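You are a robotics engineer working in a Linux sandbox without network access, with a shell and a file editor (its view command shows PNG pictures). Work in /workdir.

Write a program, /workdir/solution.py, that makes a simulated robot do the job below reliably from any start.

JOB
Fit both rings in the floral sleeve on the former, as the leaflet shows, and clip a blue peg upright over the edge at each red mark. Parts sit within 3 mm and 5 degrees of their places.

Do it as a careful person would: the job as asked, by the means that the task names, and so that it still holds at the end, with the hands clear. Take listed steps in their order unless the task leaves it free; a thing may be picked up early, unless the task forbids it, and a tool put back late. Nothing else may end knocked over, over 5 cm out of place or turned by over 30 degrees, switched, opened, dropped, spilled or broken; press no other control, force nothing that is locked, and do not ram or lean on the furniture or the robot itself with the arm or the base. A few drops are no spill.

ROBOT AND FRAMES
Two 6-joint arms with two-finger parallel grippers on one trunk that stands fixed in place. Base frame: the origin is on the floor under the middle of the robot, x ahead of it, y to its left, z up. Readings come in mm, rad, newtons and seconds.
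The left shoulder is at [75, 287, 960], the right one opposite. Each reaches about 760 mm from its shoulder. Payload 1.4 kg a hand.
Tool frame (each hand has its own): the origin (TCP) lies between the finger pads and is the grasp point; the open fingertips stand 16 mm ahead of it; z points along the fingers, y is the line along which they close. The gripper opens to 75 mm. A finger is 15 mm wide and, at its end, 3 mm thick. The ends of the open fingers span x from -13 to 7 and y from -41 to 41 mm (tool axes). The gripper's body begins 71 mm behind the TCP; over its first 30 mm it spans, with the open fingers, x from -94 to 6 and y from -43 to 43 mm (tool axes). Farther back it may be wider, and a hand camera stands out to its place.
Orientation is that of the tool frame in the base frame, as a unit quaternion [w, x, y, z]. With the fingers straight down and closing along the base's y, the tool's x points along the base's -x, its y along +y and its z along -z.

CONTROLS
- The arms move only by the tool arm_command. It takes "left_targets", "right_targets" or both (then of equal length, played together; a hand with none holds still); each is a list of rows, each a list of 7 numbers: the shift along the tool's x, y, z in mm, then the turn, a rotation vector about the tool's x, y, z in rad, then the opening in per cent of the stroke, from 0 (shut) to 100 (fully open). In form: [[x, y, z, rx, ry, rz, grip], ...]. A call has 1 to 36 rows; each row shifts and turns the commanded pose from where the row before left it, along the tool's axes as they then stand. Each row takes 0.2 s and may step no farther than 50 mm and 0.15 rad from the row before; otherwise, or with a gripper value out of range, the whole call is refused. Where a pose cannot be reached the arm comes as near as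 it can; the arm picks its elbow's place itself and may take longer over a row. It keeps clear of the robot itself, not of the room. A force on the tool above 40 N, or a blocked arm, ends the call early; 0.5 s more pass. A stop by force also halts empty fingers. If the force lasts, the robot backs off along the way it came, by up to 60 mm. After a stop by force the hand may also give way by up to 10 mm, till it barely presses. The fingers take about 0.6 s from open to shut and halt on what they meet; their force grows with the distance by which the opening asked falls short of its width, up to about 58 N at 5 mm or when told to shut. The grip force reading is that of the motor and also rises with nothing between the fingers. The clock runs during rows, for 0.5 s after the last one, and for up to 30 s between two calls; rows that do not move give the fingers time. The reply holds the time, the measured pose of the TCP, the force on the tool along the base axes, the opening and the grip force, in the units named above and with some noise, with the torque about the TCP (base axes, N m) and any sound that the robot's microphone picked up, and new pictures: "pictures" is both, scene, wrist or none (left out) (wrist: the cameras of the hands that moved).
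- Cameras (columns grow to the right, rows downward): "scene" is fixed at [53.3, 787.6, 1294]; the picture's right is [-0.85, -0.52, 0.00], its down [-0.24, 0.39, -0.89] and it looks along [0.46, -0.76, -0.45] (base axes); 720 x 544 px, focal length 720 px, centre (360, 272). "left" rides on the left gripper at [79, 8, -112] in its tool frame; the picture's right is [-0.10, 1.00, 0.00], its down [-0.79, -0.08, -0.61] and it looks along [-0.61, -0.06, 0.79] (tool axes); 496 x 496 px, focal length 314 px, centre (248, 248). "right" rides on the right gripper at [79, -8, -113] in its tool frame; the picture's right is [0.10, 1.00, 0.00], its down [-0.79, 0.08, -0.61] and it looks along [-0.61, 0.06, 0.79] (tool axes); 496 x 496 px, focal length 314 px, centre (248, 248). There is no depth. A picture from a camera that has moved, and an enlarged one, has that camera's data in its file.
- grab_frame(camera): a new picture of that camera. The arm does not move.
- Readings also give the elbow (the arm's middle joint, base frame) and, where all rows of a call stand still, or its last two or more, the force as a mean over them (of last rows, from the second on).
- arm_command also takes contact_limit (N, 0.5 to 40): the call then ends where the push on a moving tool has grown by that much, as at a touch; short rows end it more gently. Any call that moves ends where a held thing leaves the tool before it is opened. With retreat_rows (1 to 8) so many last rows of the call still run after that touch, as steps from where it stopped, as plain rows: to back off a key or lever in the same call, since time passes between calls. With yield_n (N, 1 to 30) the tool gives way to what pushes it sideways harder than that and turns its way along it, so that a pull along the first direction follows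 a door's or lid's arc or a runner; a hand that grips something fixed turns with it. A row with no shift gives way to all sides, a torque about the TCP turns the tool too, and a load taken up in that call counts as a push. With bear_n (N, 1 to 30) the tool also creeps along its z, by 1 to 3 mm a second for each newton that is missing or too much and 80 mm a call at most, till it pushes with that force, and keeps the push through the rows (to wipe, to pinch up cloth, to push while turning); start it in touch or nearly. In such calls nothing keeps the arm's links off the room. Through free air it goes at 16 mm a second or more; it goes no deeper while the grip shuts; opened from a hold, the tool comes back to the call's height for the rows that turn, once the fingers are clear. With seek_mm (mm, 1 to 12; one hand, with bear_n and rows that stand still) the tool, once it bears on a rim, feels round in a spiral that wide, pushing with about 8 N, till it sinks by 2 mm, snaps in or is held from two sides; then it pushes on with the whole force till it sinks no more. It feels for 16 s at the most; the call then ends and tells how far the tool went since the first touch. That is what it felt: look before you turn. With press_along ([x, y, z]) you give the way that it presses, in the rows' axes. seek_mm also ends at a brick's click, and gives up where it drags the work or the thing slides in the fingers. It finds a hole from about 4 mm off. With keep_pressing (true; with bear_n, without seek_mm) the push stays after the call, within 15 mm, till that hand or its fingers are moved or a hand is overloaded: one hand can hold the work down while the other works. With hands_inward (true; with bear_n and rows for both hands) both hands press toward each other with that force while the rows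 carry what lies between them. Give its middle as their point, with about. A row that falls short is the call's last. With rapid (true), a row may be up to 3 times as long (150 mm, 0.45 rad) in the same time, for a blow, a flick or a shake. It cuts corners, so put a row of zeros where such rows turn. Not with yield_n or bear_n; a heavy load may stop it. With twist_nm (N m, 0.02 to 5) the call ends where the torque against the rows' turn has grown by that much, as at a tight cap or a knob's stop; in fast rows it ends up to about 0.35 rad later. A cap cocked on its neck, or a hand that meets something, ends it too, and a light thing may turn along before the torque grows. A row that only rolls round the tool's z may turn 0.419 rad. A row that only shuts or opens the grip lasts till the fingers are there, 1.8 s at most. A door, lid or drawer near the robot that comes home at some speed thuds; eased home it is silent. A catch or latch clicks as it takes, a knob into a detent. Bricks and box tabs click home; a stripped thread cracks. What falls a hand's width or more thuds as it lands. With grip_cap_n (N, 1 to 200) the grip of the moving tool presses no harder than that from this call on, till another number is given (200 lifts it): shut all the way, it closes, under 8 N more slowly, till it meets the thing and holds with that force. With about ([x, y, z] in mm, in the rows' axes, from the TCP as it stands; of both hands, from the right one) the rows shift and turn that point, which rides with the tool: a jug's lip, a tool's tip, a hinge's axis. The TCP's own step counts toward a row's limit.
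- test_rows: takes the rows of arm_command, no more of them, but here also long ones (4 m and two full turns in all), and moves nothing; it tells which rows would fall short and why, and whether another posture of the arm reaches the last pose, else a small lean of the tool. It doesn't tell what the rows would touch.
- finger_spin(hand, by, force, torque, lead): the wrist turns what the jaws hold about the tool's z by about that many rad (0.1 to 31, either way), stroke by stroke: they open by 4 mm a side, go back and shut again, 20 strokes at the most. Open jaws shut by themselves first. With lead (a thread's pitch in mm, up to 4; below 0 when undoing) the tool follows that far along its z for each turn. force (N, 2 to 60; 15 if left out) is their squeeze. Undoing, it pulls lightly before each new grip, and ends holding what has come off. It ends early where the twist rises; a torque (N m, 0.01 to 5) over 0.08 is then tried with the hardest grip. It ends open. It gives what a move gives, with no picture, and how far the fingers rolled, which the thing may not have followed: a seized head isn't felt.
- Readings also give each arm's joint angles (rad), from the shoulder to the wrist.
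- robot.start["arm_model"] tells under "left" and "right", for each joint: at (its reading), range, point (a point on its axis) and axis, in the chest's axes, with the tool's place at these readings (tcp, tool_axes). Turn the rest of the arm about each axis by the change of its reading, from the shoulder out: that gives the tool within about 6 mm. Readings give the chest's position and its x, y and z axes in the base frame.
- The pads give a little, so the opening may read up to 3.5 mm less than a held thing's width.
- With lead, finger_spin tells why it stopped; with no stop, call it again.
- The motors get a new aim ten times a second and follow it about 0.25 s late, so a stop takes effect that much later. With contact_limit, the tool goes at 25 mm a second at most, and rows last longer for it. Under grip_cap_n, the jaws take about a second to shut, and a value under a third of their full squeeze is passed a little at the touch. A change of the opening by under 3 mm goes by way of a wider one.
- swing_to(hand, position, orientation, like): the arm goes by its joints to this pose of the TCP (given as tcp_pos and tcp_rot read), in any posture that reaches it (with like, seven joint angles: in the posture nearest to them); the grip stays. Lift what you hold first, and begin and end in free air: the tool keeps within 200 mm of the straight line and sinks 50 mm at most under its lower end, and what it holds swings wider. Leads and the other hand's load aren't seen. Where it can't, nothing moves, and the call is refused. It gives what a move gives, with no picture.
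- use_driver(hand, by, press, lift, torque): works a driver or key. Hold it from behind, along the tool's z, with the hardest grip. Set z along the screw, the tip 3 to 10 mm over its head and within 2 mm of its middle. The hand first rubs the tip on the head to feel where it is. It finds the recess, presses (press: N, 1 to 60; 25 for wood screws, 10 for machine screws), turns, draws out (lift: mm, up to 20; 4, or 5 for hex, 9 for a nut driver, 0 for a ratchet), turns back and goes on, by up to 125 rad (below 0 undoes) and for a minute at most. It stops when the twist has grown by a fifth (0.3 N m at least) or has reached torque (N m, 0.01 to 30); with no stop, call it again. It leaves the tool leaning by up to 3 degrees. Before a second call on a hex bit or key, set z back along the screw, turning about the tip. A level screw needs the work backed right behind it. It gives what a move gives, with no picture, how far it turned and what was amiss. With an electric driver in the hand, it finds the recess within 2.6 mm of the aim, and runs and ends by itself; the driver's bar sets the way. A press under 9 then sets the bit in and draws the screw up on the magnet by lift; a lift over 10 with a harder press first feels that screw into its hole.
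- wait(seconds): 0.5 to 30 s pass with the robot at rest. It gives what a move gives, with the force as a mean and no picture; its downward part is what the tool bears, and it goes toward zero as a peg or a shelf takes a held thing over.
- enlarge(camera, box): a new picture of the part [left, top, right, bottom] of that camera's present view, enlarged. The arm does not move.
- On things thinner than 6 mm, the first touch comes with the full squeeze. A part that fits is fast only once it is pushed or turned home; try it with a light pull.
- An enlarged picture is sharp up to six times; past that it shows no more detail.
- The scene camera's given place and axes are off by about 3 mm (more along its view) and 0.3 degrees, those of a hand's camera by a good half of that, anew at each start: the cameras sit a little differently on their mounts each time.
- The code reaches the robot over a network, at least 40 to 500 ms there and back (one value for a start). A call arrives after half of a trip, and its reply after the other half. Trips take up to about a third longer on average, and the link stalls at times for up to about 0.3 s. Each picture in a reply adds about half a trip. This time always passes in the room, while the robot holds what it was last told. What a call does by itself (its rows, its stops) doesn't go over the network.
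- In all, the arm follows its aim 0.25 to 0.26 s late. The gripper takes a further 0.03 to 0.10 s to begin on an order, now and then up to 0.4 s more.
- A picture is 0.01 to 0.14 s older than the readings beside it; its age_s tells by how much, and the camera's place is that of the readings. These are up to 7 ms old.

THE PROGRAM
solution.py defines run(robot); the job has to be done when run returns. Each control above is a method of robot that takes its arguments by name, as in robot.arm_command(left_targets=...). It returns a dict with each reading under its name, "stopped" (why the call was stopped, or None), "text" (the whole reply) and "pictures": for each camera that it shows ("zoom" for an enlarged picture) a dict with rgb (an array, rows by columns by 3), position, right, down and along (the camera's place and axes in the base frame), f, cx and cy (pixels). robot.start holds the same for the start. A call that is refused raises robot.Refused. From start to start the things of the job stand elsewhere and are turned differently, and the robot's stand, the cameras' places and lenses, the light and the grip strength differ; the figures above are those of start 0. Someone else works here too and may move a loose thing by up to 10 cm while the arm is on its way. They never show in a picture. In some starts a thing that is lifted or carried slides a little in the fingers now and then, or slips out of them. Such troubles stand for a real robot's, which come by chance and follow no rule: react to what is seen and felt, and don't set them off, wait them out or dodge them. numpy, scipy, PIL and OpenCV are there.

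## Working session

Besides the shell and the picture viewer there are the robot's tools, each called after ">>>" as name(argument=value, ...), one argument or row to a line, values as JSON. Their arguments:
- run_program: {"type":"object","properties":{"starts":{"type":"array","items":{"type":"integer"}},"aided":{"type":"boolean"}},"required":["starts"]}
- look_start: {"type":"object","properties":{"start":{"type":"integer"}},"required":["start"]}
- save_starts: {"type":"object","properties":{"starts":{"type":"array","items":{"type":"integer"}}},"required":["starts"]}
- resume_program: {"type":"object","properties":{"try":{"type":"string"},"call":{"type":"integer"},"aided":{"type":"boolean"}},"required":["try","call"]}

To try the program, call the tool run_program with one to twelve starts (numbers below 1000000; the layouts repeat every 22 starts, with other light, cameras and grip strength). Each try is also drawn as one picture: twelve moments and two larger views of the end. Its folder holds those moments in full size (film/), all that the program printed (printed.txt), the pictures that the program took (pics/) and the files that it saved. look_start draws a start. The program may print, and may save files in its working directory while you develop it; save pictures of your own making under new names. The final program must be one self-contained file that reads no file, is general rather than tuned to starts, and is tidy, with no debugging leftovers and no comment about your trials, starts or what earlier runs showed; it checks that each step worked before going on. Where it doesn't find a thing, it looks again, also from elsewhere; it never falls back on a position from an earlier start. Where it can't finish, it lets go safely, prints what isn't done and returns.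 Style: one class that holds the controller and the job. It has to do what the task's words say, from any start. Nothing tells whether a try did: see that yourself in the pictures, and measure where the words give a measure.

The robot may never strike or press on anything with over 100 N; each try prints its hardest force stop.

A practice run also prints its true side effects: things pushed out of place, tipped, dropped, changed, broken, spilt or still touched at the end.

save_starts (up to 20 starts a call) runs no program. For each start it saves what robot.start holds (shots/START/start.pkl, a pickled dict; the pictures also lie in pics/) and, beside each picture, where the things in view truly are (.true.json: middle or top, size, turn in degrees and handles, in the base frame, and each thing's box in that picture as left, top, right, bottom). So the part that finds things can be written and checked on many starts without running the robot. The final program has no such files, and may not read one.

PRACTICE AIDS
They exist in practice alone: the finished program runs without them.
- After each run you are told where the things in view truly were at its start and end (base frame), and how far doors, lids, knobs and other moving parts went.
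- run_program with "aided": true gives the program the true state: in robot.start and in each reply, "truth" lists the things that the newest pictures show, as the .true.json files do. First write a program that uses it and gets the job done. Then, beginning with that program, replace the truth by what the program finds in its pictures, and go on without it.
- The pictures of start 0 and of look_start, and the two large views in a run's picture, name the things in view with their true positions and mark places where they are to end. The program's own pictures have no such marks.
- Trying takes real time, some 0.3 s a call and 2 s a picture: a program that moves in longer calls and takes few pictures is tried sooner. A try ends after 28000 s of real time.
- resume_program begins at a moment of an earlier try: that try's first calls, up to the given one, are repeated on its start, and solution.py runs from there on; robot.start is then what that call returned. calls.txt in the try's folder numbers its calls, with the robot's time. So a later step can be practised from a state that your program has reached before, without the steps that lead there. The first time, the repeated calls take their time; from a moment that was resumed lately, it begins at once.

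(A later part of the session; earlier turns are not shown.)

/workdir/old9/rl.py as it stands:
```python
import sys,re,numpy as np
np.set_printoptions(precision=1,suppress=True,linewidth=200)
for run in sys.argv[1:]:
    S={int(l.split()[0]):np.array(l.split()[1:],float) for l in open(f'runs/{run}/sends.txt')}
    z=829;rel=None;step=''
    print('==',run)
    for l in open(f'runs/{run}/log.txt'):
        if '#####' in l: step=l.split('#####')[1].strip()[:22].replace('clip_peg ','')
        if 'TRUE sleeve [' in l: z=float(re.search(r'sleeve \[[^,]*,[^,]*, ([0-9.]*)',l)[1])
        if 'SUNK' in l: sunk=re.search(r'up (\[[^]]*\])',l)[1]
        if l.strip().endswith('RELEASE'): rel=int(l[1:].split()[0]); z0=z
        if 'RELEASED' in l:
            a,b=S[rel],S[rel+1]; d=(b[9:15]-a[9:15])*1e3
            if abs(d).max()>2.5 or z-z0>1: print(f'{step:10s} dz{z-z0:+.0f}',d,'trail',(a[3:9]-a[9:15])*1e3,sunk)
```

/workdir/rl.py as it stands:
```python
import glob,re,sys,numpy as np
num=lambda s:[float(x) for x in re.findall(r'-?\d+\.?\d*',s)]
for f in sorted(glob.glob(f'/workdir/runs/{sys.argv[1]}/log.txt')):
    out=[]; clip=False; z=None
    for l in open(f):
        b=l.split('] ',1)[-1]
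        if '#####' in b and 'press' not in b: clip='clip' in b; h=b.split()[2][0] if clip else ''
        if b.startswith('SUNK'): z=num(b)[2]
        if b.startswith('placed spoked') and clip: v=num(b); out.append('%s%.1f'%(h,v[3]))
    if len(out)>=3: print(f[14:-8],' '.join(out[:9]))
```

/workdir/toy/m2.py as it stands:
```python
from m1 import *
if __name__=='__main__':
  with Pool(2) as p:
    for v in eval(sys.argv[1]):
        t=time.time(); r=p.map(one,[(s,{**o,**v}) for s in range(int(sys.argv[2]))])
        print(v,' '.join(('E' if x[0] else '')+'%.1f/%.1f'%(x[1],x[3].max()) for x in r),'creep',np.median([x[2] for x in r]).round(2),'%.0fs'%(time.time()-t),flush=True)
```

```bash
cd /workdir && cat core.py && cat final.py build.py m2.py
```

```text
from kit import *

HANDS = ('left', 'right')
STROKE = 75.0
STILL = [0.0] * 6
FRICTION = np.array([3.4, 17, 8, 9.5, 5, 5.3]) * 1e-3    # how far each joint trails its command, rad
SOFT_STEP = np.array([2, 1.5, 6, 9, 2.5, 2]) * 1e-3      # a joint trails less in steps smaller than this, rad
PLAY = np.array([4, 1, 1, 1, 2, 2]) * 1e-3               # half the play between motor and link, rad
LOST = np.array([2.6, 0, 0, 0, 0, 0]) * 1e-3             # how much of that a link is first taken to lag by, rad
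STIFFNESS = np.array([80, 80, 80, 10, 10, 10]) * 1e3     # of the joints, N mm a rad
RUN_UP = 0.016                                           # a turn in which the shoulder is sure to break loose, rad
HOLD_FORCE = 12.0                                        # with which a hand holds the sleeve down, N
BOARD_HEIGHT = 750.0                                     # a first guess at a table top; the pictures correct it
NAMES = {'plain': 'plain ring', 'sleeve': 'sleeve', 'spoked': 'spoked ring', 'post': 'post'}


class Trouble(Exception):
    """A step did not work."""


def other(hand):
    return HANDS[hand == 'left']


def found(item, share=0.7, count=25):
    return item.seen >= count and item.share >= share


class Job:
    def __init__(self, robot):
        self.robot = robot
        self.readings = dict(robot.start)
        self.board = np.eye(4)
        self.world = {}
        self.racked, self.clipped, self.fitted = set(range(9)), {}, set()
        self.turning = 0                       # a turn of the former that has not been measured yet
        self.press_force = 17.0                # with which each hand presses the sleeve down, N
        self.pressing = {}                     # the places on the sleeve's edge over which hands stand to press
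        self.rested = True                     # whether the readings are those of arms that have come to rest
        self.arms = {}
        for hand in HANDS:
            chain = calibrate_chain(make_chain(robot.start, hand))
            self.arms[hand] = Rec(chain=chain, q=chain.at, aim=chain.at, commanded=chain.tool, sag=np.zeros(6),
                                  play=np.zeros(6), travel=np.zeros(6), overshoot=1.0, grip=100.0,
                                  sightings=[], bodies={}, held=None, load=None, lens=make_view(robot.start['pictures'][hand]))
        self.note(robot.start)
        for arm in self.arms.values():
            arm.mount = inv(forward(arm.chain, arm.q)[0]) @ arm.lens.pose

    # ------------------------------------------------------------ readings and their errors

    def note(self, reply):
        """Takes in a reply; the joint readings are sharpened with the tool's finer position."""
        self.readings.update(reply)
        for hand, arm in self.arms.items():
            q = np.array(self.readings[hand + '_joint angles'])[JOINTS]
            w, x, y, z = self.readings[hand + '_tcp_rot']
            read = pose(self.readings[hand + '_tcp_pos'], Rotation.from_quat([x, y, z, w]).as_matrix())
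            tool, jacobian = forward(arm.chain, q)
            weight = 1 / spread(0.12, 0.05)
            a = jacobian * weight[:, None]
            q = q + np.linalg.solve(a.T @ a + np.eye(6) / 0.5e-3 ** 2, a.T @ (offset(read, tool) * weight))
            change = q - arm.q
            arm.play = np.clip(arm.play + change / PLAY, -1, 1)
            arm.travel = arm.travel + np.where(np.abs(change) > 0.8e-3, np.abs(change), 0)
            arm.q = q
        return reply

    def width(self, hand):
        return self.readings[hand + '_grip_width']

    def posture(self, hand, q, play=None):
        """The tool's pose as read (board frame), and the terms in which the reading's error is modelled."""
        arm = self.arms[hand]
        play = arm.play if play is None else play
        tool, jacobian = forward(arm.chain, q - LOST * play)
        base = carry(tool[:3, 3] - arm.chain.points[0])
        own = np.kron(np.eye(2), tool[:3, :3])
        load = (carry(tool[:3, :3] @ [-44, 0, -120]) @ jacobian)[2] / 500
        terms = np.c_[jacobian * 2.5 * DEG, base * spread(15, 2), own * spread(3, 1), jacobian * load * DEG,
                      jacobian * (q - arm.chain.at) * 0.7 * DEG, jacobian * (PLAY - LOST) * play]
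        to_board = np.kron(np.eye(2), self.board[:3, :3].T)
        return Rec(q=q, pose=inv(self.board) @ tool, terms=to_board @ terms, jacobian=to_board @ jacobian,
                   travel=arm.travel + np.abs(q - arm.q))

    @staticmethod
    def stacked(postures):
        return Rec(**{key: np.array([vars(p)[key] for p in postures]) for key in ('q', 'terms', 'jacobian', 'travel')})

    @staticmethod
    def kinship(a, b):
        """Covariance of the reading errors between two stacks of postures."""
        near = np.exp(-0.5 * ((a.q[:, None] - b.q) ** 2).sum(2) / 0.6 ** 2)
        recent = np.exp(-np.abs(a.travel[:, None] - b.travel) / 0.02) * (0.3 * PLAY) ** 2
        out = (a.jacobian[:, None] * recent[:, :, None]) @ b.jacobian.transpose(0, 2, 1)
        out = (out + near[:, :, None, None] * doubt(1.5, 0.3)).transpose(0, 2, 1, 3).reshape(6 * len(a.q), -1)
        return out + a.terms.reshape(len(out), -1) @ b.terms.reshape(6 * len(b.q), -1).T

    def learn(self, hand, tool, point, unsure, beyond=np.zeros(6)):
        """Adds a sighting of where the tool truly is; its covariance and a further step are given about that point.

        Earlier sightings from nearby that it plainly contradicts are dropped.
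        """
        arm = self.arms[hand]
        here = self.posture(hand, arm.q)
        lever = carry(tool[:3, 3] - point)
        here.error, here.doubt = offset(tool, here.pose) + lever @ beyond, lever @ unsure @ lever.T + doubt(0.1, 0.03)
        surprise = here.error - offset(self.tool(hand), here.pose)
        if surprise @ np.linalg.solve(self.tool_doubt(hand, tool[:3, 3]) + here.doubt, surprise) > 60:
            self.debug('SURPRISE', hand, surprise[:3], surprise[3:] / DEG)
            arm.sightings = [s for s in arm.sightings if np.linalg.norm(s.q - arm.q) > 0.4]
        if len(arm.sightings) >= 40:
            qs = np.array([s.q for s in arm.sightings] + [arm.q])
            gaps = np.linalg.norm(qs[:, None] - qs, axis=2) + np.tril(np.full((len(qs),) * 2, 99.0))
            del arm.sightings[gaps.min(1)[:-4].argmin()]
        arm.sightings.append(here)
        arm.stack = self.stacked(arm.sightings)
        arm.precision = np.linalg.inv(self.kinship(arm.stack, arm.stack) + block_diag(*[s.doubt for s in arm.sightings]))
        arm.weights = arm.precision @ np.concatenate([s.error for s in arm.sightings])

    def truly(self, hand, here):
        arm = self.arms[hand]
        return nudge(here.pose, self.kinship(self.stacked([here]), arm.stack) @ arm.weights) if arm.sightings else here.pose

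    def tool(self, hand):
        """The tool's true pose in the board's frame."""
        return self.truly(hand, self.posture(hand, self.arms[hand].q))

    def tool_doubt(self, hand, point):
        """The covariance of the tool's pose, about that point."""
        arm = self.arms[hand]
        here = self.posture(hand, arm.q)
        unsure = self.kinship(self.stacked([here]), self.stacked([here]))
        if arm.sightings:
            link = self.kinship(self.stacked([here]), arm.stack)
            unsure = unsure - link @ arm.precision @ link.T
        lever = carry(point - self.truly(hand, here)[:3, 3])
        return lever @ unsure @ lever.T

    def solve(self, hand, goal, rounds=2):
        """Joint readings at which the tool truly stands at the goal, with the reach and joint room to spare."""
        chain = self.arms[hand].chain
        read = goal
        for _ in range(rounds):
            here = self.posture(hand, inverse(chain, self.board @ read)[0], np.zeros(6))
            read = goal @ inv(self.truly(hand, here)) @ here.pose
        return inverse(chain, self.board @ read)

    # ------------------------------------------------------------ planning

    def shoulder(self, hand):
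        return apply(inv(self.board), self.arms[hand].chain.points[0])

    def outward(self, hand, place):
        """The level direction from that hand's shoulder to a pose."""
        return unit((place[:3, 3] - self.shoulder(hand)) * [1, 1, 0])

    def reach(self, hand, *goals):
        """The reach that the arm has to spare at the hardest of the goals; a near joint limit counts too."""
        return min(min(spare, 200 * room) for _, spare, room in (self.solve(hand, goal, 1) for goal in goals))

    def best_tilt(self, hand, goals, low, high):
        """The tilt (from low to high degrees) that suits the goals which a function of it gives, with its cost."""
        options = []
        for tilt in np.arange(low, high + 0.1, 2.0):
            spare = self.reach(hand, *goals(tilt * DEG))
            cost = tilt + 2 * max(tilt - 62, 0) + 2 * max(26 - spare, 0) + 1000 * (spare < 6)
            options.append(Rec(tilt=tilt * DEG, cost=cost))
            if spare > 26:
                break
        return min(options, key=lambda option: option.cost)

    def lifted(self, hand, goal, height):
        """The goal raised by that height; drawn in and turned to point away from the shoulder if the arm needs it."""
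        outward = self.outward(hand, goal)
        swing = np.clip(wrap(bearing(outward) + np.pi / 2 - bearing(goal[:3, 1])), *np.array([-0.4, 0.4]) * height * DEG)
        options = []
        for ease in np.linspace(0, 1, 9):
            option = pose(goal[:3, 3] + height * (Z - ease * outward), turn(Z * ease * swing) @ goal[:3, :3])
            options.append((self.reach(hand, option), option))
            if options[-1][0] > 18:
                break
        return max(options, key=lambda option: option[0])[1]

    def leaned(self, hand, goal, pivot, spare=20.0):
        """The goal, with the fingers tipped up about the pivot till the arm has that reach to spare.

        An arm that is nearly stretched out sways for seconds after a move.
        """
        options = []
        for extra in np.arange(0, 20, 1.0) * DEG:
            option = about(pivot, -goal[:3, 1] * extra) @ goal
            options.append((self.reach(hand, option), option))
            if options[-1][0] > spare:
                break
        return max(options, key=lambda option: option[0])[1]

    def clearance(self, hand, tool, width, *touched):
        """How near the hand and its load come there to the table and to what they are not meant to touch."""
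        arm, width = self.arms[hand], round(width)
        if width not in arm.bodies:
            arm.bodies[width] = thing(hand_body(width, arm.mount), np.eye(4))
        riding = [moved(item, tool @ item.pose) for item in (arm.bodies[width], arm.load) if item]
        return min([apply(a.pose, a.cloud)[:, 2].min() + 12 for a in riding]
                   + [gap(a, b) for a in riding for name, b in self.world.items() if name not in touched])

    def vantage(self, hand, target, aside=0.0, distance=330.0, dip=40 * DEG):
        """A pose from which the hand's camera sees the target below its fingers, as near to that as the arm allows."""
        for ease, stretch in product(np.linspace(0, 1, 11), (80, -100)):
            heading, slope = bearing(target - self.shoulder(hand)) + aside * (1 - ease / 2), dip * (1 - ease / 2)
            axes = tool_axes(heading, 70 * DEG - slope)
            eye = target + (distance + stretch * ease) * (np.sin(slope) * Z - np.cos(slope) * spoke(heading))
            goal = pose(eye - axes @ self.arms[hand].mount[:3, 3], axes)
            if self.reach(hand, goal) > 20:
                return goal
        raise Trouble('there is no place to look from')

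    # ------------------------------------------------------------ moving

    def send(self, **rows):
        """Plays the rows given for one hand, or for both at once."""
        count = max(map(len, rows.values()))
        rows = {hand: own + [STILL + own[-1][6:]] * (count - len(own)) for hand, own in rows.items()}
        for first in range(0, count, 36):
            reply = self.note(self.robot.arm_command(**{hand + '_targets': rows[hand][first:first + 36] for hand in rows}))
            self.rested = False
            self.debug_send(rows)
            if reply['stopped']:
                self.debug('STOP', reply['text'])
                for hand in rows:
                    arm = self.arms[hand]
                    arm.commanded, arm.aim = forward(arm.chain, arm.q)[0], arm.q
                    self.swing(hand, arm.q)
                raise Trouble(f'an arm was stopped: {reply["stopped"]}')

    def rows_to(self, hand, aims):
        """The rows that command these joint angles in turn, one or more for each."""
        arm = self.arms[hand]
        aims, rows = list(aims), []
        while aims:
            step = inv(arm.commanded) @ forward(arm.chain, aims[0])[0]
            shift, spin = step[:3, 3].round(1), rotvec(step[:3, :3]).round(3)    # the robot rounds finer rows
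            if np.linalg.norm(shift) > 49 or np.linalg.norm(spin) > 0.148:
                aims.insert(0, (arm.aim + aims[0]) / 2)
            else:
                rows.append([*shift.tolist(), *spin.tolist(), arm.grip])
                arm.commanded, arm.aim = arm.commanded @ pose(shift, turn(spin)), aims.pop(0)
        return rows

    def play(self, hand, aims, shut=False, pause=0, opening=None):
        """Commands these joint angles in turn.

        In the same call the fingers may shut first, and open so wide after a pause of so many rows.
        """
        arm = self.arms[hand]
        if shut:
            arm.grip = 0
        rows = [STILL + [0]] * shut + self.rows_to(hand, aims) + [STILL + [arm.grip]] * pause
        if opening is not None:
            rows.append(STILL + [100 * opening / STROKE])
        self.send(**{hand: rows})
        arm.grip = rows[-1][-1]

    def swing(self, hand, q):
        """Goes to these joint angles by swing_to, which also fixes what the arm is commanded to."""
        arm = self.arms[hand]
        goal = forward(arm.chain, q)[0]
        x, y, z, w = Rotation.from_matrix(goal[:3, :3]).as_quat()
        self.note(self.robot.swing_to(hand=hand, position=goal[:3, 3].tolist(), orientation=[w, x, y, z],
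                                      like=np.insert(q, 2, 0.0).tolist()))
        arm.commanded, arm.aim, self.rested = goal, q, False

    def follow(self, hand, way_points, pace, **fingers):
        """Runs through joint way points, leading each joint by its friction; pace is mm a row."""
        arm = self.arms[hand]
        self.debug_go(hand, way_points)
        last, steps = arm.q, []
        for q in way_points:
            count = int(np.linalg.norm((forward(arm.chain, q)[1] @ (q - last))[:3]) / pace * 0.9) + 1
            steps += list(np.linspace(last, q, count + 1)[1:])
            last = q
        lead = arm.sag + FRICTION * np.tanh(np.diff([arm.q] + steps, axis=0) / SOFT_STEP)
        self.play(hand, np.clip(steps + lead, *arm.chain.limits.T), **fingers)

    def straight(self, hand, last, *goals):
        """Joint way points along straight lines from a pose through the goals."""
        way_points = []
        for goal in goals:
            step = offset(goal, last)
            count = int(max(np.linalg.norm(step[:3]) / 42, np.linalg.norm(step[3:]) / 0.125)) + 1
            way_points += [self.solve(hand, nudge(last, step * (k + 1) / count))[0] for k in range(count)]
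            last = goal
        return way_points

    def go(self, hand, *goals, pace=42.0, **fingers):
        """Moves along straight lines through the goals."""
        self.follow(hand, self.straight(hand, self.tool(hand), *goals), pace, **fingers)

    def travel(self, hand, goal):
        """Goes up, across and down to the goal, so high that the hand and its load clear everything."""
        start, width = self.tool(hand), self.arms[hand].grip * STROKE / 100
        for height in np.arange(min(start[2, 3], goal[2, 3]), 460, 20):
            up, down = (self.lifted(hand, end, max(height - end[2, 3], 0)) for end in (start, goal))
            step = offset(down, up)
            count = int(np.linalg.norm(step[:3]) / 30 + np.linalg.norm(step[3:]) / 0.3) + 2
            across = np.linspace(self.solve(hand, up)[0], self.solve(hand, down)[0], count)
            if all(self.clearance(hand, self.truly(hand, self.posture(hand, q)), width) > 15 for q in across):
                way_points = self.straight(hand, start, up) + list(across[1:]) + self.straight(hand, down, goal)
                return self.follow(hand, way_points, 45.0)
        raise Trouble('there is no free way')

    def rise(self, hand, height, pace=12.0, **fingers):
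        """Moves straight up or down with the three joints that work in the arm's upright plane."""
        arm = self.arms[hand]
        tool = self.tool(hand)
        goal = raised(tool, height)
        if height > 0:
            goal = self.leaned(hand, goal, apply(goal, CORNER), min(self.reach(hand, tool) - 1, 12))
        steps = np.linspace(0, offset(goal, tool), int(abs(height) / pace) + 2)
        qs = np.array([self.solve(hand, nudge(tool, step))[0] for step in steps])
        self.follow(hand, arm.q + (qs[1:] - qs[0]) * [0, 1, 1, 1, 0, 0], pace, **fingers)

    def hover(self, hand, goal, height):
        """The pose at that height over the goal from which the tool sinks onto it with its shoulder running."""
        above, outward = raised(goal, height), self.outward(hand, goal)
        low, high, farther = (self.solve(hand, place, 1)[0][1] for place in (goal, above, pose(outward) @ above))
        return pose(outward * np.clip((low + RUN_UP - high) / (farther - high), -3, 3)) @ above

    def sink(self, hand, goal, point):
        """Lowers a point of the tool from its hover to its goal in one move, and returns how far off it ends.

        A joint that sticks spoils the height, so the shoulder is always made to run too.
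        """
        arm = self.arms[hand]
        q, play = arm.q - [0, RUN_UP, 0, 0, 0, 0], np.r_[arm.play[0], -1, 1, -1, arm.play[4:]]
        aim, weight = pose(0.5 * self.outward(hand, goal) + Z * arm.overshoot) @ goal, 1 / spread([1, 1, 0.1], 1)
        for _ in range(3):
            here = self.posture(hand, q, play)
            tool = self.truly(hand, here)
            rates = (carry(tool[:3, :3] @ point) @ here.jacobian)[:, 2:4] * weight[:, None]
            q[2:4] += np.linalg.lstsq(rates, offset(aim @ pose(point), tool @ pose(point)) * weight, rcond=None)[0]
        arm.sag[1:4] = 0
        self.follow(hand, [q], pace=4.5, pause=2)
        self.debug_sunk(hand, goal, point)
        error = apply(self.tool(hand), point) - apply(goal, point)
        arm.overshoot = np.clip(arm.overshoot - 0.35 * np.clip(error[2], -3, 3), -3, 4)
        return error

    def settle(self, hand, goal, within, point=(0, 0, 0), axes=np.eye(3), tries=5):
        """Brings a point of the tool to its goal by small moves; within is a spread along the axes.

        The shoulder's lift is the roughest joint, so it is left still where the others can do the work.
        Returns whether the point has come near its goal.
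        """
        arm = self.arms[hand]
        scale, sag = np.kron(np.eye(2), axes.T) / within[:, None], arm.sag

        def error_after(change):
            tool = self.truly(hand, self.posture(hand, arm.q + change, np.clip(arm.play + change / PLAY, -1, 1)))
            return scale @ offset(goal @ pose(point), tool @ pose(point))

        for attempt in range(tries + 1):
            change = np.zeros(6)
            error = error_after(change)
            if np.abs(error).max() < 1 or attempt == tries:
                self.debug_settled(hand, attempt, error * within)
                near = np.abs(error).max() < 1.5
                arm.sag = arm.sag if near else sag
                return near
            rates = scale @ carry(self.tool(hand)[:3, :3] @ point) @ self.posture(hand, arm.q).jacobian
            options = []
            for lift in (0, 1):
                a = rates * [1, lift, 1, 1, 1, 1]
                gain = np.linalg.solve(a.T @ a + np.eye(6) / 0.1 ** 2, a.T)
                options.append((((error - a @ gain @ error) ** 2).sum() + 0.3 * ((a[:, 1] * 3e-3) ** 2).sum(), gain))
            gain = min(options, key=lambda option: option[0])[1]
            for _ in range(6):
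                change = change + 0.8 * gain @ error_after(change)
            aim = arm.q + change
            self.follow(hand, [aim], pace=8.0)
            arm.sag = np.clip(arm.sag + 0.3 * np.clip(aim - arm.q, -0.01, 0.01), -0.03, 0.03)
            self.debug_settle(hand, error, change, change + arm.q - aim)

    def set_grip(self, hand, width):
        arm = self.arms[hand]
        arm.grip = 100 * width / STROKE
        self.send(**{hand: [STILL + [arm.grip]]})

    # ------------------------------------------------------------ looking

    def snap(self, hand, point=None, size=None):
        """A new picture of that hand's camera; with a point, enlarged to show that size around it."""
        if not self.rested:
            self.note(self.robot.wait(seconds=0.5))
            self.rested = True
        if point is None:
            return make_view(self.note(self.robot.grab_frame(camera=hand))['pictures'][hand])
        arm = self.arms[hand]
        camera = self.tool(hand) @ arm.mount
        half = np.clip(arm.lens.f * size / 2 / apply(inv(camera), point)[2], arm.lens.size.min() / 12, arm.lens.size.min() / 2)
        middle = np.clip(project(arm.lens, camera, point), half, arm.lens.size - half)
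        box = [int(n) for n in np.r_[middle - half, middle + half]]
        return make_view(self.note(self.robot.enlarge(camera=hand, box=box))['pictures']['zoom'])

    def camera(self, hand):
        """That hand's camera as expected, with what rides in front of it."""
        arm = self.arms[hand]
        place = self.tool(hand) @ arm.mount
        screens = [thing(hand_solids(self.width(hand)), np.eye(4))] + [arm.load] * (arm.held is not None)
        return Rec(pose=place, doubt=self.tool_doubt(hand, place[:3, 3]) + doubt(0.5, 0.15),
                   screens=[reframed(s, inv(arm.mount)) for s in screens])

    def screen(self, hand):
        """What that hand hides from the other's camera."""
        return thing(hand_solids(self.width(hand) + 2), self.tool(hand))

    def carried(self, hand):
        """What that hand holds, in the board's frame."""
        return reframed(self.arms[hand].load, self.tool(hand))

    def match(self, hand, view, camera, things):
        """Fits the named things to a picture; the other things only hide."""
        screens = [item for name, item in self.world.items() if name not in things]
        screens.append(self.screen(other(hand)))
        if self.arms[other(hand)].held is not None and 'load' not in things:
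            screens.append(self.carried(other(hand)))
        result = fit(view, camera, list(things.values()), screens)
        result.things = dict(zip(things, result.things))
        return result

    def look(self, hand, point=None, size=None, view=None, holders=HANDS):
        """Takes a picture and learns from it where the hand, the things and the loads of the holders truly are."""
        arm = self.arms[hand]
        view, expected, result = view or self.snap(hand, point, size), self.camera(hand), None
        for stray, slack in ((1, 1), (9, 50)):
            camera = moved(expected, expected.pose, expected.doubt * stray)
            things = {name: moved(item, item.pose, item.doubt + item.slack * slack) for name, item in self.world.items()}
            trial = self.match(hand, view, camera, things)
            self.debug_look(hand, view, trial)
            if result is None or trial.score > result.score + 0.08:
                result, prior = trial, camera
                self.debug_wide(stray > 1)
            if result.score > 0.6:
                break
        result.view, result.good = view, result.score > 0.42
        if result.good:
            self.learn(hand, result.camera.pose @ inv(arm.mount), result.camera.pose[:3, 3], *evidence(prior, result.camera))
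        for name, item in result.things.items():
            if result.good and found(item, 0.55):
                self.world[name] = item
            else:
                self.world[name].seen, self.world[name].share = item.seen, item.share * result.good
        result.camera.doubt = np.zeros((6, 6))
        result.camera.screens = result.camera.screens[:1]
        for holder in holders:
            if self.arms[holder].held is not None and (result.good or holder == hand):
                self.track(holder, hand, result)
        return result

    def track(self, holder, hand, result):
        """Finds what a hand holds in a picture, and shares out the news between the hand's pose and its hold."""
        arm = self.arms[holder]
        load = self.carried(holder)
        place, stray = self.tool(hand) @ arm.mount, 0
        if holder != hand:
            place, stray = result.camera.pose, self.tool_doubt(holder, load.pose[:3, 3]) + doubt(0.2, 0.1)
        # A thing's size in the picture tells little of how far off it is.
        sight = np.r_[load.pose[:3, 3] - place[:3, 3], 0, 0, 0] * 0.4 / load.radius
        camera, seen = moved(result.camera, place, np.outer(sight, sight)), None
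        slid = reframed(moved(arm.load, arm.load.pose, arm.load.slide), self.tool(holder)).doubt
        for slack in (load.slack, load.slack + slid):
            expected = moved(load, load.pose, load.doubt + slack + stray)
            trial = self.match(hand, result.view, camera, {'load': expected})
            if seen is None or trial.score > best.score + 0.08 and trial.things['load'].share > 0.75:
                self.debug_slid(seen is not None)
                best, seen, prior = trial, trial.things['load'], expected
            if seen.share > 0.7:
                break
        self.debug_look(hand, result.view, best, load)
        if found(seen, 0.55, 15):
            if holder != hand:
                hold, (unsure, beyond) = prior.doubt - stray, evidence(prior, seen)
                self.learn(holder, seen.pose @ inv(arm.load.pose), seen.pose[:3, 3], unsure + hold, beyond)
                gain = hold @ np.linalg.inv(prior.doubt)
                seen.doubt = hold - gain @ (prior.doubt - seen.doubt) @ gain.T
            arm.load = reframed(seen, inv(self.tool(holder)))
        arm.load.seen, arm.load.share = seen.seen, seen.share

    def calibrate_camera(self, hand, view):
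        """Finds where the camera sits on its mount from the open fingers in its picture."""
        arm = self.arms[hand]
        camera = Rec(pose=arm.mount, doubt=doubt(2.5, 0), screens=[])
        result = fit(view, camera, [thing(finger_contours(self.width(hand)), np.eye(4))])
        self.debug('mount', hand, result.camera.pose[:3, 3], arm.mount[:3, 3], result.score)
        if found(result.things[0]):
            arm.mount = result.camera.pose
        return found(result.things[0])
import re,ast
files=['vis.py','arm.py','kit.py','core.py','job.py','pegs.py']
parts=[open(f).read() for f in files]
out=parts[0]
for f,p in zip(files[1:],parts[1:]):
    p=re.sub(r'^from (vis|arm|kit|core|job) import \*\n','',p,flags=re.M)
    out+=p if f in('job.py','pegs.py') else '\n\n'+p.lstrip('\n')
out=re.sub(r'^\s*self\.debug\w*\(.*\)\n','',out,flags=re.M)
out+='\n\ndef run(robot):\n    Job(robot).run()\n'
assert 'debug' not in out
ast.parse(out)
open('solution.py','w').write(out)
print(len(out.splitlines()),'lines')
import sys,re,base64,zlib
# usage: build.py main.py [state.pkl|-] [out]
files=['vis.py','arm.py','kit.py','core.py','job.py','pegs.py','dev.py',sys.argv[1]]
parts=[open(f).read() for f in files]
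out=parts[0]
for f,p in zip(files[1:],parts[1:]):
    p=re.sub(r'^from (vis|arm|kit|core|job) import \*\n','',p,flags=re.M)
    out+=p if f in('job.py','pegs.py') else '\n\n'+p.lstrip('\n')
out+='\nSTATE=%r\n'%(base64.b64encode(zlib.compress(open(sys.argv[2],'rb').read())).decode() if len(sys.argv)>2 and sys.argv[2]!='-' else '')
open(sys.argv[3] if len(sys.argv)>3 else 'solution.py','w').write(out)
def run(robot):
    begin(robot).run()
```

```bash
cd /workdir && cat job.py && grep -n "PEG_\|JAWS\|DRAWN" kit.py | head -40
```

```text
    # ------------------------------------------------------------ finding things

    def furnish(self):
        """The kit as it is laid out on its board."""
        flat = doubt([0.3, 0.3, 0], [0, 0, 0.2])
        self.world = {'board': thing(board_solids(), np.eye(4)),
                      'former': thing(former_solids(), np.eye(4), doubt([0.5, 0.5, 0], [0, 0, 1]), flat),
                      'plain': thing(ring_solids(False), pose(PLAIN_REST), doubt([1, 1, 0], 0), flat),
                      'spoked': thing(ring_solids(True), pose(SPOKED_REST), doubt([1, 1, 0], [0, 0, 1]), flat)}
        self.world.update({slot: thing(peg_solids(PEG_ON_RAIL), racked_peg(slot)) for slot in range(9)})

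    def board_from(self, hand, view):
        """Looks for the board in a picture, beginning at its row of blue pegs."""
        arm = self.arms[hand]
        eye = forward(arm.chain, arm.q)[0] @ arm.mount
        rack = np.mean(PEG_SLOTS, 0)
        for pixels in blue_patches(view):
            points = cast(view, eye, pixels, BOARD_HEIGHT + rack[2])
            along = np.linalg.eigh(np.cov(points[:, :2].T))[1][:, 1]
            ends = np.percentile(points[:, :2] @ along, [1, 99])
            if not 150 < ends[1] - ends[0] < 450:
                continue
            middle = points.mean(0) + np.r_[along, 0] * (ends.mean() - points.mean(0)[:2] @ along)
            facing = wrap(bearing(along) + np.pi / 2, np.pi)
            for yaw in facing + np.array([0, -7, 7, 180]) * DEG:
                place = inv(pose(middle, yaw=yaw) @ pose(-rack)) @ eye
                lever = carry(place[:3, 3] - rack)
                camera = Rec(pose=place, doubt=lever @ doubt(12, 3) @ lever.T, screens=self.camera(hand).screens)
                result = fit(view, camera, list(self.world.values()))
                self.debug_look(hand, view, result)
                if found(result.things[0], 0.72, 200) and found(result.things[1], 0.8, 150):
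                    yaw = yaw_of(eye @ inv(result.camera.pose))
                    self.board = pose(eye[:3, 3], yaw=yaw) @ pose(-result.camera.pose[:3, 3])
                    self.learn(hand, result.camera.pose @ inv(arm.mount), result.camera.pose[:3, 3], result.camera.doubt)
                    return True
        return False

    def register(self, hand):
        """Ties the second arm's readings to the board; its first picture may lie far from where it is expected."""
        arm = self.arms[hand]
        for aside, distance in ((0, 480), (-15, 420), (15, 520)):
            self.go(hand, self.vantage(hand, np.array([-40, 0, 40.0]), aside * DEG, distance))
            view, camera = self.snap(hand), self.camera(hand)
            for pan, nod in sorted(product((0, -6, 6), (0, -6, 6)), key=np.linalg.norm):
                seed = moved(camera, camera.pose @ pose(axes=turn(np.array([nod, pan, 0]) * DEG)))
                result = self.match(hand, view, seed, self.world)
                self.debug_look(hand, view, result)
                if found(result.things['board'], 0.72, 150) and found(result.things['former'], 0.8, 120):
                    self.learn(hand, result.camera.pose @ inv(arm.mount), result.camera.pose[:3, 3], result.camera.doubt)
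                    return view
        raise Trouble(f'the {hand} camera does not find the board')

    def survey(self):
        """Finds the board, and ties both arms to it."""
        def scan(hand, y, heading):
            place = pose([330, y, BOARD_HEIGHT + 280], tool_axes(heading * DEG, 15 * DEG))
            self.swing(hand, inverse(self.arms[hand].chain, place)[0])
            return self.snap(hand)

        self.furnish()
        for arm in self.arms.values():
            arm.sightings.clear()
        calibrated = self.calibrate_camera('left', scan('left', 330, 0))
        for y, heading in ((-300, 10), (-340, 25), (-380, -5), (-200, 25), (-200, -15)):
            view = scan('right', y, heading)
            self.calibrate_camera('right', view)
            if self.board_from('right', view):
                break
        else:
            raise Trouble('the board is not found')
        view = self.register('left')
        if not calibrated:
            self.calibrate_camera('left', view)
        self.world['sleeve'] = thing(sleeve_solids(), pose(SLEEVE_REST), doubt([3, 3, 0], 0), doubt([0.3, 0.3, 0], 0))

    def sweep(self, hand, name, sight, radius):
        """Searches a picture for a thing that is not where it was: on the former, and on the board within that radius."""
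        item = self.world[name]
        grid = np.array(list(product(np.arange(-radius, radius + 1, 45.0), repeat=2)))
        height, unsure = (0, doubt([18, 18, 0], 0)) if name == 'sleeve' else (9, doubt([18, 18, 6], [4, 4, 0]))
        places = [(Z * HOME[name], doubt(4, [4, 4, 0]))]
        for x, y in grid[np.argsort(np.linalg.norm(grid, axis=1))]:
            place = item.pose[:3, 3] * [1, 1, 0] + [x, y, height]
            if np.hypot(x, y) < radius + 15 and np.hypot(*place[:2]) > 90:
                places.append((place, unsure))
        best = None
        for place, unsure in places:
            for yaw in np.array([0, 40, 80] if name == 'spoked' else [0]) * DEG:
                seed = moved(item, pose(place, yaw=yaw_of(item.pose) + yaw), unsure + doubt(0, [0, 0, 10 * (name == 'spoked')]))
                trial = self.match(hand, sight.view, sight.camera, {name: seed})
                if found(trial.things[name], 0.7, 100) and (best is None or trial.score > best.score):
                    best = trial
            if best and best.things[name].share > 0.93:
                break
        if best:
            self.debug_look(hand, sight.view, best)
            self.debug('FOUND', name, best.things[name].pose[:3, 3], lean_of(best.things[name].pose) / DEG)
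            self.world[name] = best.things[name]
        return best is not None

    def locate(self, hand, name):
        """Looks at a loose thing, and for it if it has been moved."""
        for aside, distance, radius in ((0, 400, 135), (20, 470, 180), (-20, 520, 270)):
            target = self.world[name].pose[:3, 3] * [1, 1, 0] + Z * 40
            self.travel(hand, self.vantage(hand, target, aside * DEG, distance, 45 * DEG))
            sight = self.look(hand)
            if sight.good and (found(self.world[name], 0.8, 100) or self.sweep(hand, name, sight, radius)):
                return
        raise Trouble(f'the {NAMES[name]} is not found')

    # ------------------------------------------------------------ picking up and setting down

    def descend(self, hand, goal, within, axes):
        """Comes straight down to just over the goal, and eases the finger tips onto it."""
        self.rise(hand, goal[2, 3] - self.tool(hand)[2, 3] + 2, pace=6)
        self.settle(hand, goal, within, CORNER, axes)

    def check_grip(self, hand, name, low, high):
        """Checks that the shut fingers have met something of that width."""
        self.debug('grip', self.width(hand), self.readings[hand + '_finger_force'])
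        if not low < self.width(hand) < high:
            raise Trouble(f'the fingers missed the {NAMES.get(name, "peg")}')

    def hold(self, hand, name, load, slack, slide, origin):
        """Records what the hand now holds (given in the tool's frame), how far it may slide, and where it came from."""
        arm = self.arms[hand]
        del self.world[name]
        lever = carry(load.pose[:3, 3] - CORNER)
        arm.held, arm.load, load.slack, load.slide = name, load, slack, lever @ slide @ lever.T
        arm.origin, arm.held_width = origin, self.width(hand)
        self.unsure_hold(hand, 1.2, 2.5)

    def unsure_hold(self, hand, shift, turn_deg):
        """Allows for the held thing having slid or turned between the finger tips."""
        load = self.arms[hand].load
        lever = carry(load.pose[:3, 3] - CORNER)
        load.doubt = lever @ doubt(shift, turn_deg) @ lever.T

    def take(self, hand, name, grasp, opening, widths):
        """Comes down on a thing from above, looks whether all is still in its place, and shuts the fingers on it."""
        self.arms[hand].grip = 100 * opening / STROKE
        before = self.world[name].pose
        self.travel(hand, raised(grasp, 55))
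        for height in (22, 0):
            self.look(hand)
            item = self.world[name]
            if not found(item, 0.62) or np.linalg.norm(item.pose[:3, 3] - before[:3, 3]) > 8:
                raise Trouble(f'the {NAMES[name]} has moved')
            if 'sleeve' in self.world and self.world['sleeve'].seen > 60 and not found(self.world['sleeve'], 0.4):
                raise Trouble('the sleeve has moved')
            goal = pose(item.pose[:3, 3] - before[:3, 3]) @ grasp
            if height:
                self.go(hand, raised(goal, height), pace=20)
        axes = tool_axes(bearing(goal[:3, 1]) - np.pi / 2, 0)
        self.settle(hand, raised(goal, 18), spread([2, 1.5, 6], 2), CORNER, axes)
        self.descend(hand, goal, spread([2, 1.5, 1.2], 1.5), axes)
        self.set_grip(hand, 0)
        self.check_grip(hand, name, *widths)
        tool = self.tool(hand)
        sideways = ((apply(tool, CORNER) - apply(goal, CORNER)) @ tool[:3, 1]) * tool[:3, 1]
        self.hold(hand, name, reframed(moved(item, pose(sideways) @ item.pose), inv(tool)), doubt(0.3, 0.3), doubt(3.5, 6), tool)

    def let_go(self, hand, opening):
        """Opens the fingers so wide; a hand that stands over the sleeve's edge holds the sleeve down meanwhile."""
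        arm = self.arms[hand]
        self.world[arm.held], arm.held, arm.load = self.carried(hand), None, None
        if self.pressing:
            self.bear_down(HOLD_FORCE, hand, opening)
        else:
            self.set_grip(hand, opening)

    def watch(self, hand, point, size, own=True):
        """Looks at what the hand holds with the other hand's camera, and with its own where asked or needed."""
        seen = False
        for eye in (hand, other(hand)) if own else (other(hand), hand):
            if eye != hand or not seen:
                self.look(eye, *((None, None) if eye == hand else (point, size)))
                seen |= found(self.arms[hand].load, 0.55, 15)
        if not seen:
            raise Trouble(f'the {NAMES.get(self.arms[hand].held, "peg")} is not seen in the fingers')

    def carrying_tilt(self, hand, radius, height, depth):
        """The least tilt of a pinch on a round edge that can be brought to that height on the former, and its heading."""
        headings = bearing(-self.shoulder(hand)) - np.array([35, 30, 25, 20]) * DEG
        body, former = hand_body(9, self.arms[hand].mount), self.world['former']
        body, posts = thing(body, np.eye(4)), thing(former.solids[2:], former.pose)
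        for tilt, heading in product(np.arange(30, 80, 2) * DEG, headings):
            tool = rim_pinch(radius, height, depth, heading, tilt)
            if self.reach(hand, tool) > 22 and gap(moved(body, tool), posts) > 7:
                return tilt, heading
        return 80 * DEG, headings[0]

    def rim_grasp(self, hand, name, radius, height, depth, tilts):
        """A pinch on a round thing's edge that is within reach and clear of its neighbours."""
        place = self.world[name].pose
        toward = bearing(place[:3, 3] - self.shoulder(hand)) - yaw_of(place)
        best = None
        for tilt in np.arange(min(tilts), tilts[1] + 1e-3, 3 * DEG):
            for aside in np.array([-12, -24, 0, -36, 12, -48, -60, -72]) * DEG:
                grasp = place @ rim_pinch(radius, height, depth, toward + aside, tilt)
                sunk = max(-apply(grasp, CORNER)[2], 0)
                grasp = raised(grasp, sunk)
                if self.reach(hand, grasp, raised(grasp, 55)) > 9:
                    room = min(self.clearance(hand, raised(grasp, 2 * (sunk > 0)), 22, name), 6)
                    if best is None or room > best[0] + 0.5:
                        best = room, grasp
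            if best and best[0] >= 6:
                break
        if best is None or best[0] < 0.5:
            raise Trouble(f'the {NAMES[name]} cannot be reached')
        self.debug('plan', name, np.array(tilts) / DEG, best[0], np.arccos(-best[1][2, 2]) / DEG)
        return best[1]

    def line_up(self, hand, goal, within, point, size):
        """Watches the held ring or sleeve and corrects the hand, till it stands at the pose that goal gives."""
        arm = self.arms[hand]
        for attempt in range(7):
            self.settle(hand, goal(), 0.75 * within, arm.load.pose[:3, 3])
            self.watch(hand, point, size, own=attempt % 3 == 0)
            error = offset(goal() @ arm.load.pose, self.carried(hand).pose)
            self.debug('lower', error[:3], error[3:] / DEG)
            if (np.abs(error) < within * (1 + attempt / 8)).all():
                return
        raise Trouble(f'the {NAMES[arm.held]} does not line up')

    def lower_round(self, hand, heading, height):
        """Carries the held ring or sleeve over the former's posts and down round them, nearly to that height.

        Returns the function that gives the tool's pose for a height of the part.
        """
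        arm = self.arms[hand]

        def stage(z):
            load, middle = self.carried(hand).pose, self.world['former'].pose[:3, 3] + Z * z
            tool = pose(middle, turn(np.cross(load[:3, 2], Z)) @ load[:3, :3]) @ inv(arm.load.pose)
            tool = about(middle, Z * wrap(heading + np.pi / 2 - bearing(tool[:3, 1]))) @ tool
            return self.leaned(hand, tool, middle, np.interp(z - height, (0, 40), (8, 20)))

        above = POST_TOP + 35
        start = self.carried(hand).pose[:3, 3]
        self.rise(hand, 25)
        self.go(hand, self.leaned(hand, raised(self.tool(hand), above - start[2] - 25), start + Z * above), stage(above))
        self.unsure_hold(hand, 1.5, 5)
        self.watch(hand, Z * 150, 420)
        self.go(hand, stage(above - 15), stage(100), stage(height + 12), pace=25)
        self.watch(hand, Z * 60, 260)
        return stage

    def set_down(self, hand, stage, height, within, point, size):
        """Lines the held part up at that height and lowers it home.

        Where it lands on an edge, it is slid off it, or else lifted and lowered anew.
        """
        arm = self.arms[hand]
        home = HOME[arm.held]
        allowance = -1.7 * self.outward(hand, np.eye(4))    # the hand strays outward as it sinks
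        for attempt in range(4):
            if attempt:
                self.rise(hand, height + 3 - self.carried(hand).pose[2, 3], pace=6)
            self.line_up(hand, lambda: pose(allowance) @ stage(height), within, point, size)
            self.rise(hand, home - 3.5 - self.carried(hand).pose[2, 3], pace=4)
            for slide in (True, False):
                self.watch(hand, point, size, own=False)
                error = offset(stage(home) @ arm.load.pose, self.carried(hand).pose)
                self.debug('seated', error[:3], error[3:] / DEG)
                if np.hypot(*error[:2]) < 2.2 + 0.2 * attempt and error[2] > -2.2 - 0.2 * attempt:
                    return
                if slide:
                    allowance = allowance + np.clip(error[:3], -3, 3) * [0.5, 0.5, 0]
                    self.settle(hand, stage(home - 1), spread([1, 1, 2.5], [1.5, 1.5, 4]), arm.load.pose[:3, 3], tries=2)

    # ------------------------------------------------------------ the rings and the sleeve

    def in_place(self, name, shift=2.6, lean=2.5):
        """Whether the last look found that part at its place on the former."""
        item = self.world[name]
        error = item.pose[:3, 3] + item.pose[:3, 2] * SLEEVE_HEIGHT / 2 * (name == 'sleeve')
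        error = error - self.world['former'].pose[:3, 3] - Z * (HOME[name] + SLEEVE_HEIGHT / 2 * (name == 'sleeve'))
        self.debug('placed', name, error, lean_of(item.pose) / DEG, item.seen, item.share)
        return found(item, 0.55) and np.linalg.norm(error) < shift and lean_of(item.pose) < lean * DEG

    def confirm(self, hand, name, point, size):
        """Looks whether a part that was let go has come to its place."""
        for _ in range(2):
            self.look(hand, point, size)
            if self.in_place(name):
                return self.fitted.add(name)
        raise Trouble(f'the {NAMES[name]} is not in its place')

    def fit_plain_ring(self):
        """Drops the plain ring round the former's step."""
        hand = 'left'
        tilt, heading = self.carrying_tilt(hand, RING, STEP_TOP + 7, 5)
        self.travel('right', self.vantage('right', Z * 80, 28 * DEG, 420))
        self.look('right')
        if self.arms[hand].held is None:
            self.locate(hand, 'sleeve')
            self.locate(hand, 'plain')
            if self.in_place('plain'):
                return self.fitted.add('plain')
            self.take(hand, 'plain', self.rim_grasp(hand, 'plain', RING, 0, 5, (tilt, 58 * DEG)), 22, (0.8, 4))
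        stage = self.lower_round(hand, heading, STEP_TOP + 7.5)
        self.line_up(hand, lambda: stage(STEP_TOP + 7.5), spread([1, 1, 2], [0.9, 0.9, 5]), Z * 60, 260)
        self.let_go(hand, 9)
        self.world['plain'] = moved(self.world['plain'], raised(self.world['former'].pose, HOME['plain'] + 1),
                                    doubt([1, 1, 2], [1.5, 1.5, 0]))
        self.go(hand, self.leaned(hand, raised(self.tool(hand), 140), self.tool(hand)[:3, 3] + Z * 140), pace=30)
        self.confirm('right', 'plain', Z * 30, 220)

    def fit_sleeve(self):
        """Stands the sleeve on the former's ledge, round the plain ring."""
        hand = 'left'
        tilt, heading = self.carrying_tilt(hand, SLEEVE, RIM + 10, 8)
        if self.arms[hand].held is None:
            self.locate(hand, 'sleeve')
            if self.in_place('sleeve'):
                return self.fitted.add('sleeve')
            grasp = self.rim_grasp(hand, 'sleeve', SLEEVE - 0.3, SLEEVE_HEIGHT, 8, (tilt, 72 * DEG))
            self.take(hand, 'sleeve', grasp, 16, (-1, 3))
        stage = self.lower_round(hand, heading, LEDGE + 9)
        self.set_down(hand, stage, LEDGE + 9, spread([1, 1, 2], [0.9, 0.9, 5]), Z * 70, 260)
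        self.let_go(hand, 12)
        self.world['sleeve'].doubt = doubt(1, [1, 1, 0])
        self.world['sleeve'].slack = doubt([0.4, 0.4, 0.2], [0.1, 0.1, 0])
        self.rise(hand, 25)
        self.confirm('right', 'sleeve', Z * 70, 260)

    def hub_grasp(self, hand, seat):
        """A pinch on the spoked ring's hub that keeps clear of the rail's pegs, and with which its seat is best reached."""
        rest, facing = self.world['spoked'].pose, bearing(-self.shoulder(hand)) - yaw_of(seat)
        best, most = None, -np.inf
        for tilt, aside in product(range(26, 61, 2), (0, -5, 5, 10, 15, 20)):
            hold = pinch(Z * 3.0, facing + aside * DEG, tilt * DEG)
            grasp, merit = rest @ hold, min(self.reach(hand, raised(seat @ hold, 10)), 24)
            if merit > most + 1 and self.reach(hand, grasp) > 9 and self.clearance(hand, grasp, 54, 'spoked') > 1.5:
                merit -= 2 * max(16 - min(self.clearance(hand, raised(grasp, z), 54, 'spoked', 'board') for z in (0, 25)), 0)
                if merit > most + 1:
                    best, most = grasp, merit
        if best is None:
            raise Trouble('the spoked ring cannot be reached')
        self.debug('hold', np.arccos(-best[2, 2]) / DEG, (bearing(best[:3, 2]) - facing) / DEG, most, self.clearance(hand, seat @ inv(rest) @ best, 52, 'spoked'))
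        return best

    def fit_spoked_ring(self):
        """Lays the spoked ring in the sleeve's top, hub up, with its spokes in the posts' notches."""
        hand = 'right'
        arm = self.arms[hand]

        def seat(ring, z=SEAT):
            former = self.world['former'].pose
            middle = (former[:3, 3] + apply(self.world['sleeve'].pose, Z * SLEEVE_HEIGHT)) / 2
            return pose([*middle[:2], z], yaw=yaw_of(ring.pose) + wrap(yaw_of(former) - yaw_of(ring.pose), 120 * DEG))

        def stage(z):
            place = seat(self.carried(hand), z)
            return self.leaned(hand, place @ inv(arm.load.pose), place[:3, 3], np.interp(z - SEAT, (12, 45), (8, 20)))

        self.world.pop('plain', None)
        self.travel('left', self.vantage('left', Z * RIM, -8 * DEG, 400, 36 * DEG))
        self.look('left')
        if arm.held is None:
            self.locate(hand, 'spoked')
            self.take(hand, 'spoked', self.hub_grasp(hand, seat(self.world['spoked'])), 54, (35, 42))
        self.rise(hand, 25)
        start = self.carried(hand).pose[:3, 3]
        lift = max(SEAT + 50 - start[2], 0)
        self.go(hand, self.leaned(hand, raised(self.tool(hand), lift), start + Z * lift), stage(SEAT + 45))
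        self.unsure_hold(hand, 1.5, 3)
        self.watch(hand, Z * (RIM + 20), 260)
        self.go(hand, stage(SEAT + 20), pace=12)
        self.set_down(hand, stage, SEAT + 12, spread([0.9, 0.9, 3], 1.1), Z * RIM, 220)
        self.let_go(hand, 52)
        self.world['spoked'].doubt = doubt(1, 1)
        self.world['sleeve'].doubt = doubt([1, 1, 0.5], [0.5, 0.5, 0])
        self.rise(hand, 30)
        self.confirm('left', 'spoked', Z * RIM, 220)
        ring = self.world['spoked']
        ring.pose = ring.pose @ pose(yaw=120 * DEG * round((yaw_of(self.world['former'].pose) - yaw_of(ring.pose)) / (120 * DEG)))
14:PEG_SLOTS = [np.array([-175.2, -136.0 - 31 * k, 57.0]) for k in range(9)]
15:PEG_JAW, PEG_HANDLE = 40.0, 33.0               # from the pivot to either end
16:PEG_ON_RAIL, PEG_CLIPPED, PEG_OPEN = np.array([9.7, 11, 14.7]) * DEG    # angles between its halves
17:PEG_RISE = 25.0                                # from the clipped edge up to the pivot
18:PEG_CREEP = (3.8, 3, 2, 2, 1.8, 2, 1.6, 0.4, 0)    # how far each peg in turn rides up while the later ones are fitted
19:PEG_HOVER = 22.0                               # the height over its place at which a peg is lined up
20:JAWS = pose(-Z * 30)                           # the part of a peg that is lined up, and how closely (mm, degrees)
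21:JAWS_WITHIN = spread([1.2, 1.7, 4], [1.8, 1.8, 3])
27:DRAWN_BACK = pose(-Z * 65)                     # a step back along the fingers that takes them clear of the shade
71:    half = [(0.2, 5 - PEG_JAW), (3.1, 0.4 - PEG_JAW), (4.7, 0.4 - PEG_JAW), (6, 3 - PEG_JAW), (6, PEG_HANDLE),
72:            (4.2, PEG_HANDLE), (0.2, 0)]
78:    return pose(PEG_SLOTS[slot], turn(Y * PEG_ON_RAIL / 2))
```

```bash
cd /workdir && python3 rl.py '050*' | head -30; python3 tm.py '050_start29' | head -40; grep -n "sunk\|peg error\|peg placed\|RISE\|TROUBLE\|STEP\|=====" runs/050_start29/log.txt | head -60
```

```text
050_start27 r0.5 l0.4 r0.1 r0.2 l0.3 l0.2 l0.2 r0.3 r0.4
050_start29 r0.2 l4.4 r4.2 r2.8 l8.5
050_start30 r0.5 r0.5 r0.2 r0.3 r0.5 r0.5 r0.5 r0.8 r0.4
050_start35 r0.7 l0.2 r0.1 r0.4 l0.1 r0.2 r0.2 l0.3 r0.2
050_start37 r0.6 l0.3 r0.1 r0.1 l0.3 l0.2 r0.2 r0.1 r0.3
050_start39 r0.6 l0.2 r0.2 r0.4 l0.3 l0.2 r0.4 r0.6 l0.6
050_start40 r0.3 r0.5 r0.3 r0.3 r0.1 r0.2 r0.3 r0.3 r0.4
050_start41 r0.6 l0.3 r0.3 r0.2 l0.2 l0.0 r0.3 r0.3 l0.7
== 050_start29
  160 t205 s+0(+0.4) -4.5   .    .    .    .    .    .    .    .  peg4[+0.2 -0.1 -0.6|-0 -0] turn -0.1
  190 t253 s+1(+0.7) -2.5 -1.5   .    .    .    .    .    .    .  peg5[-1.5 -1.6 -0.0|+0 -1] turn -0.5
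  227 t307 s+1(+1.4) -2.5 -1.5 -2.5   .    .    .    .    .    .  peg6[-0.2 +0.4 -0.2|+0 -1] -1.6 -0.3
  267 t362 s+2(+2.2) -0.5 -0.5 -1.5 -1.5   .    .    .    .    .  peg7[-1.4 +0.2 +0.2|+2 -3] turn -0.3
  423 t590 s+1(+2.2) -1.5 -1.5 -1.5 +0.5   .    .    .    .    .  peg4[-1.5 +0.7 +1.0|-2 -1] turn hold +2.1 +2.2 +2.0 +3.7 +6.2 +6.8 +8.2 +9.4 TROUBLE a peg does not get down over the edge hold +9.0 +10.0 TROUBLE a peg does not get down over the edge hold +10.6 TROUBLE a peg does not get down over the edge hold +10.3 TROUBLE a peg does not get down over the edge
  423 t590 s+1(+2.2) -1.5 -1.5 -1.5 +0.5   .    .    .    .    .  peg5[-0.7 +0.3 +0.1|+3 +0]
  423 t590 s+1(+2.2) -1.5 -1.5 -1.5 +0.5   .    .    .    .    .  peg6[-0.1 -0.8 +0.1|+3 -1]
  423 t590 s+1(+2.2) -1.5 -1.5 -1.5 +0.5   .    .    .    .    .  peg7[-6.5 -0.0 -2.1|+0 -2]
       end s+1(+2.2) -1.5 -1.5 -1.5 +0.5   .    .    .    .    .  
133:[151 t195] peg error 22.0 [-1.46  0.07 -0.35] [0.   0.05 0.44]
137:[154 t198] peg error 22.0 [-1.24  0.88 -0.27] [ 0.25  0.16 -0.03]
148:[160 t205] RISE 0.37 0.44
151:[160 t205] peg placed 4 [ 0.19 -0.11 -0.55] [-0.12 -0.16  1.73] 86 0.94
186:[184 t246] peg error 22.0 [-0.92 -0.25  1.94] [-0.18  0.05 -0.14]
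199:[190 t253] RISE 0.72 0.8
202:[190 t253] peg placed 5 [-1.47 -1.58 -0.03] [ 0.38 -1.25 -4.24] 82 0.72
227:[209 t287] peg error 22.0 [-1.38 -1.02  0.69] [-0.26  0.07 -0.12]
234:[214 t292] peg error 22.0 [-0.62 -0.4   2.95] [-0.23  0.08  0.18]
254:[227 t307] RISE 1.38 1.38
257:[227 t307] peg placed 6 [-0.18  0.42 -0.25] [ 0.33 -1.05  0.88] 85 0.88
299:[256 t350] peg error 22.0 [-2.58 -0.29 -1.96] [0.15 0.1  0.2 ]
307:[261 t355] peg error 22.0 [-0.95 -0.61  2.2 ] [0.09 0.11 0.14]
321:[267 t362] RISE 2.21 1.04
324:[267 t362] peg placed 7 [-1.43  0.22  0.21] [ 1.76 -2.68 -0.16] 82 0.33
364:[292 t404] peg error 22.0 [-1.35  0.13 -3.1 ] [ 0.31 -0.11 -0.64]
369:[295 t407] peg error 22.0 [0.36 0.79 0.42] [ 0.42 -0.24 -0.3 ]
462:[345 t476] TROUBLE a peg does not get down over the edge
480:[358 t491] peg error 22.0 [-0.91  0.83 -1.39] [ 0.23 -0.21 -0.04]
507:[370 t511] TROUBLE a peg does not get down over the edge
523:[382 t525] peg error 22.0 [ 0.1   0.67 -0.52] [ 0.25 -0.13  0.11]
538:[389 t538] TROUBLE a peg does not get down over the edge
557:[402 t553] peg error 22.0 [0.05 0.68 0.75] [ 0.37 -0.18  0.22]
574:[410 t567] TROUBLE a peg does not get down over the edge
601:[423 t590] peg placed 4 [-1.51  0.69  1.04] [-2.24 -1.41  1.04] 45 0.67
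602:[423 t590] peg placed 5 [-0.73  0.35  0.08] [2.81 0.14 0.6 ] 49 0.73
603:[423 t590] peg placed 6 [-0.06 -0.85  0.15] [ 2.63 -1.33 -1.15] 46 0.93
604:[423 t590] peg placed 7 [-6.45 -0.01 -2.15] [ 0.3  -2.26  3.99] 37 0.89
```

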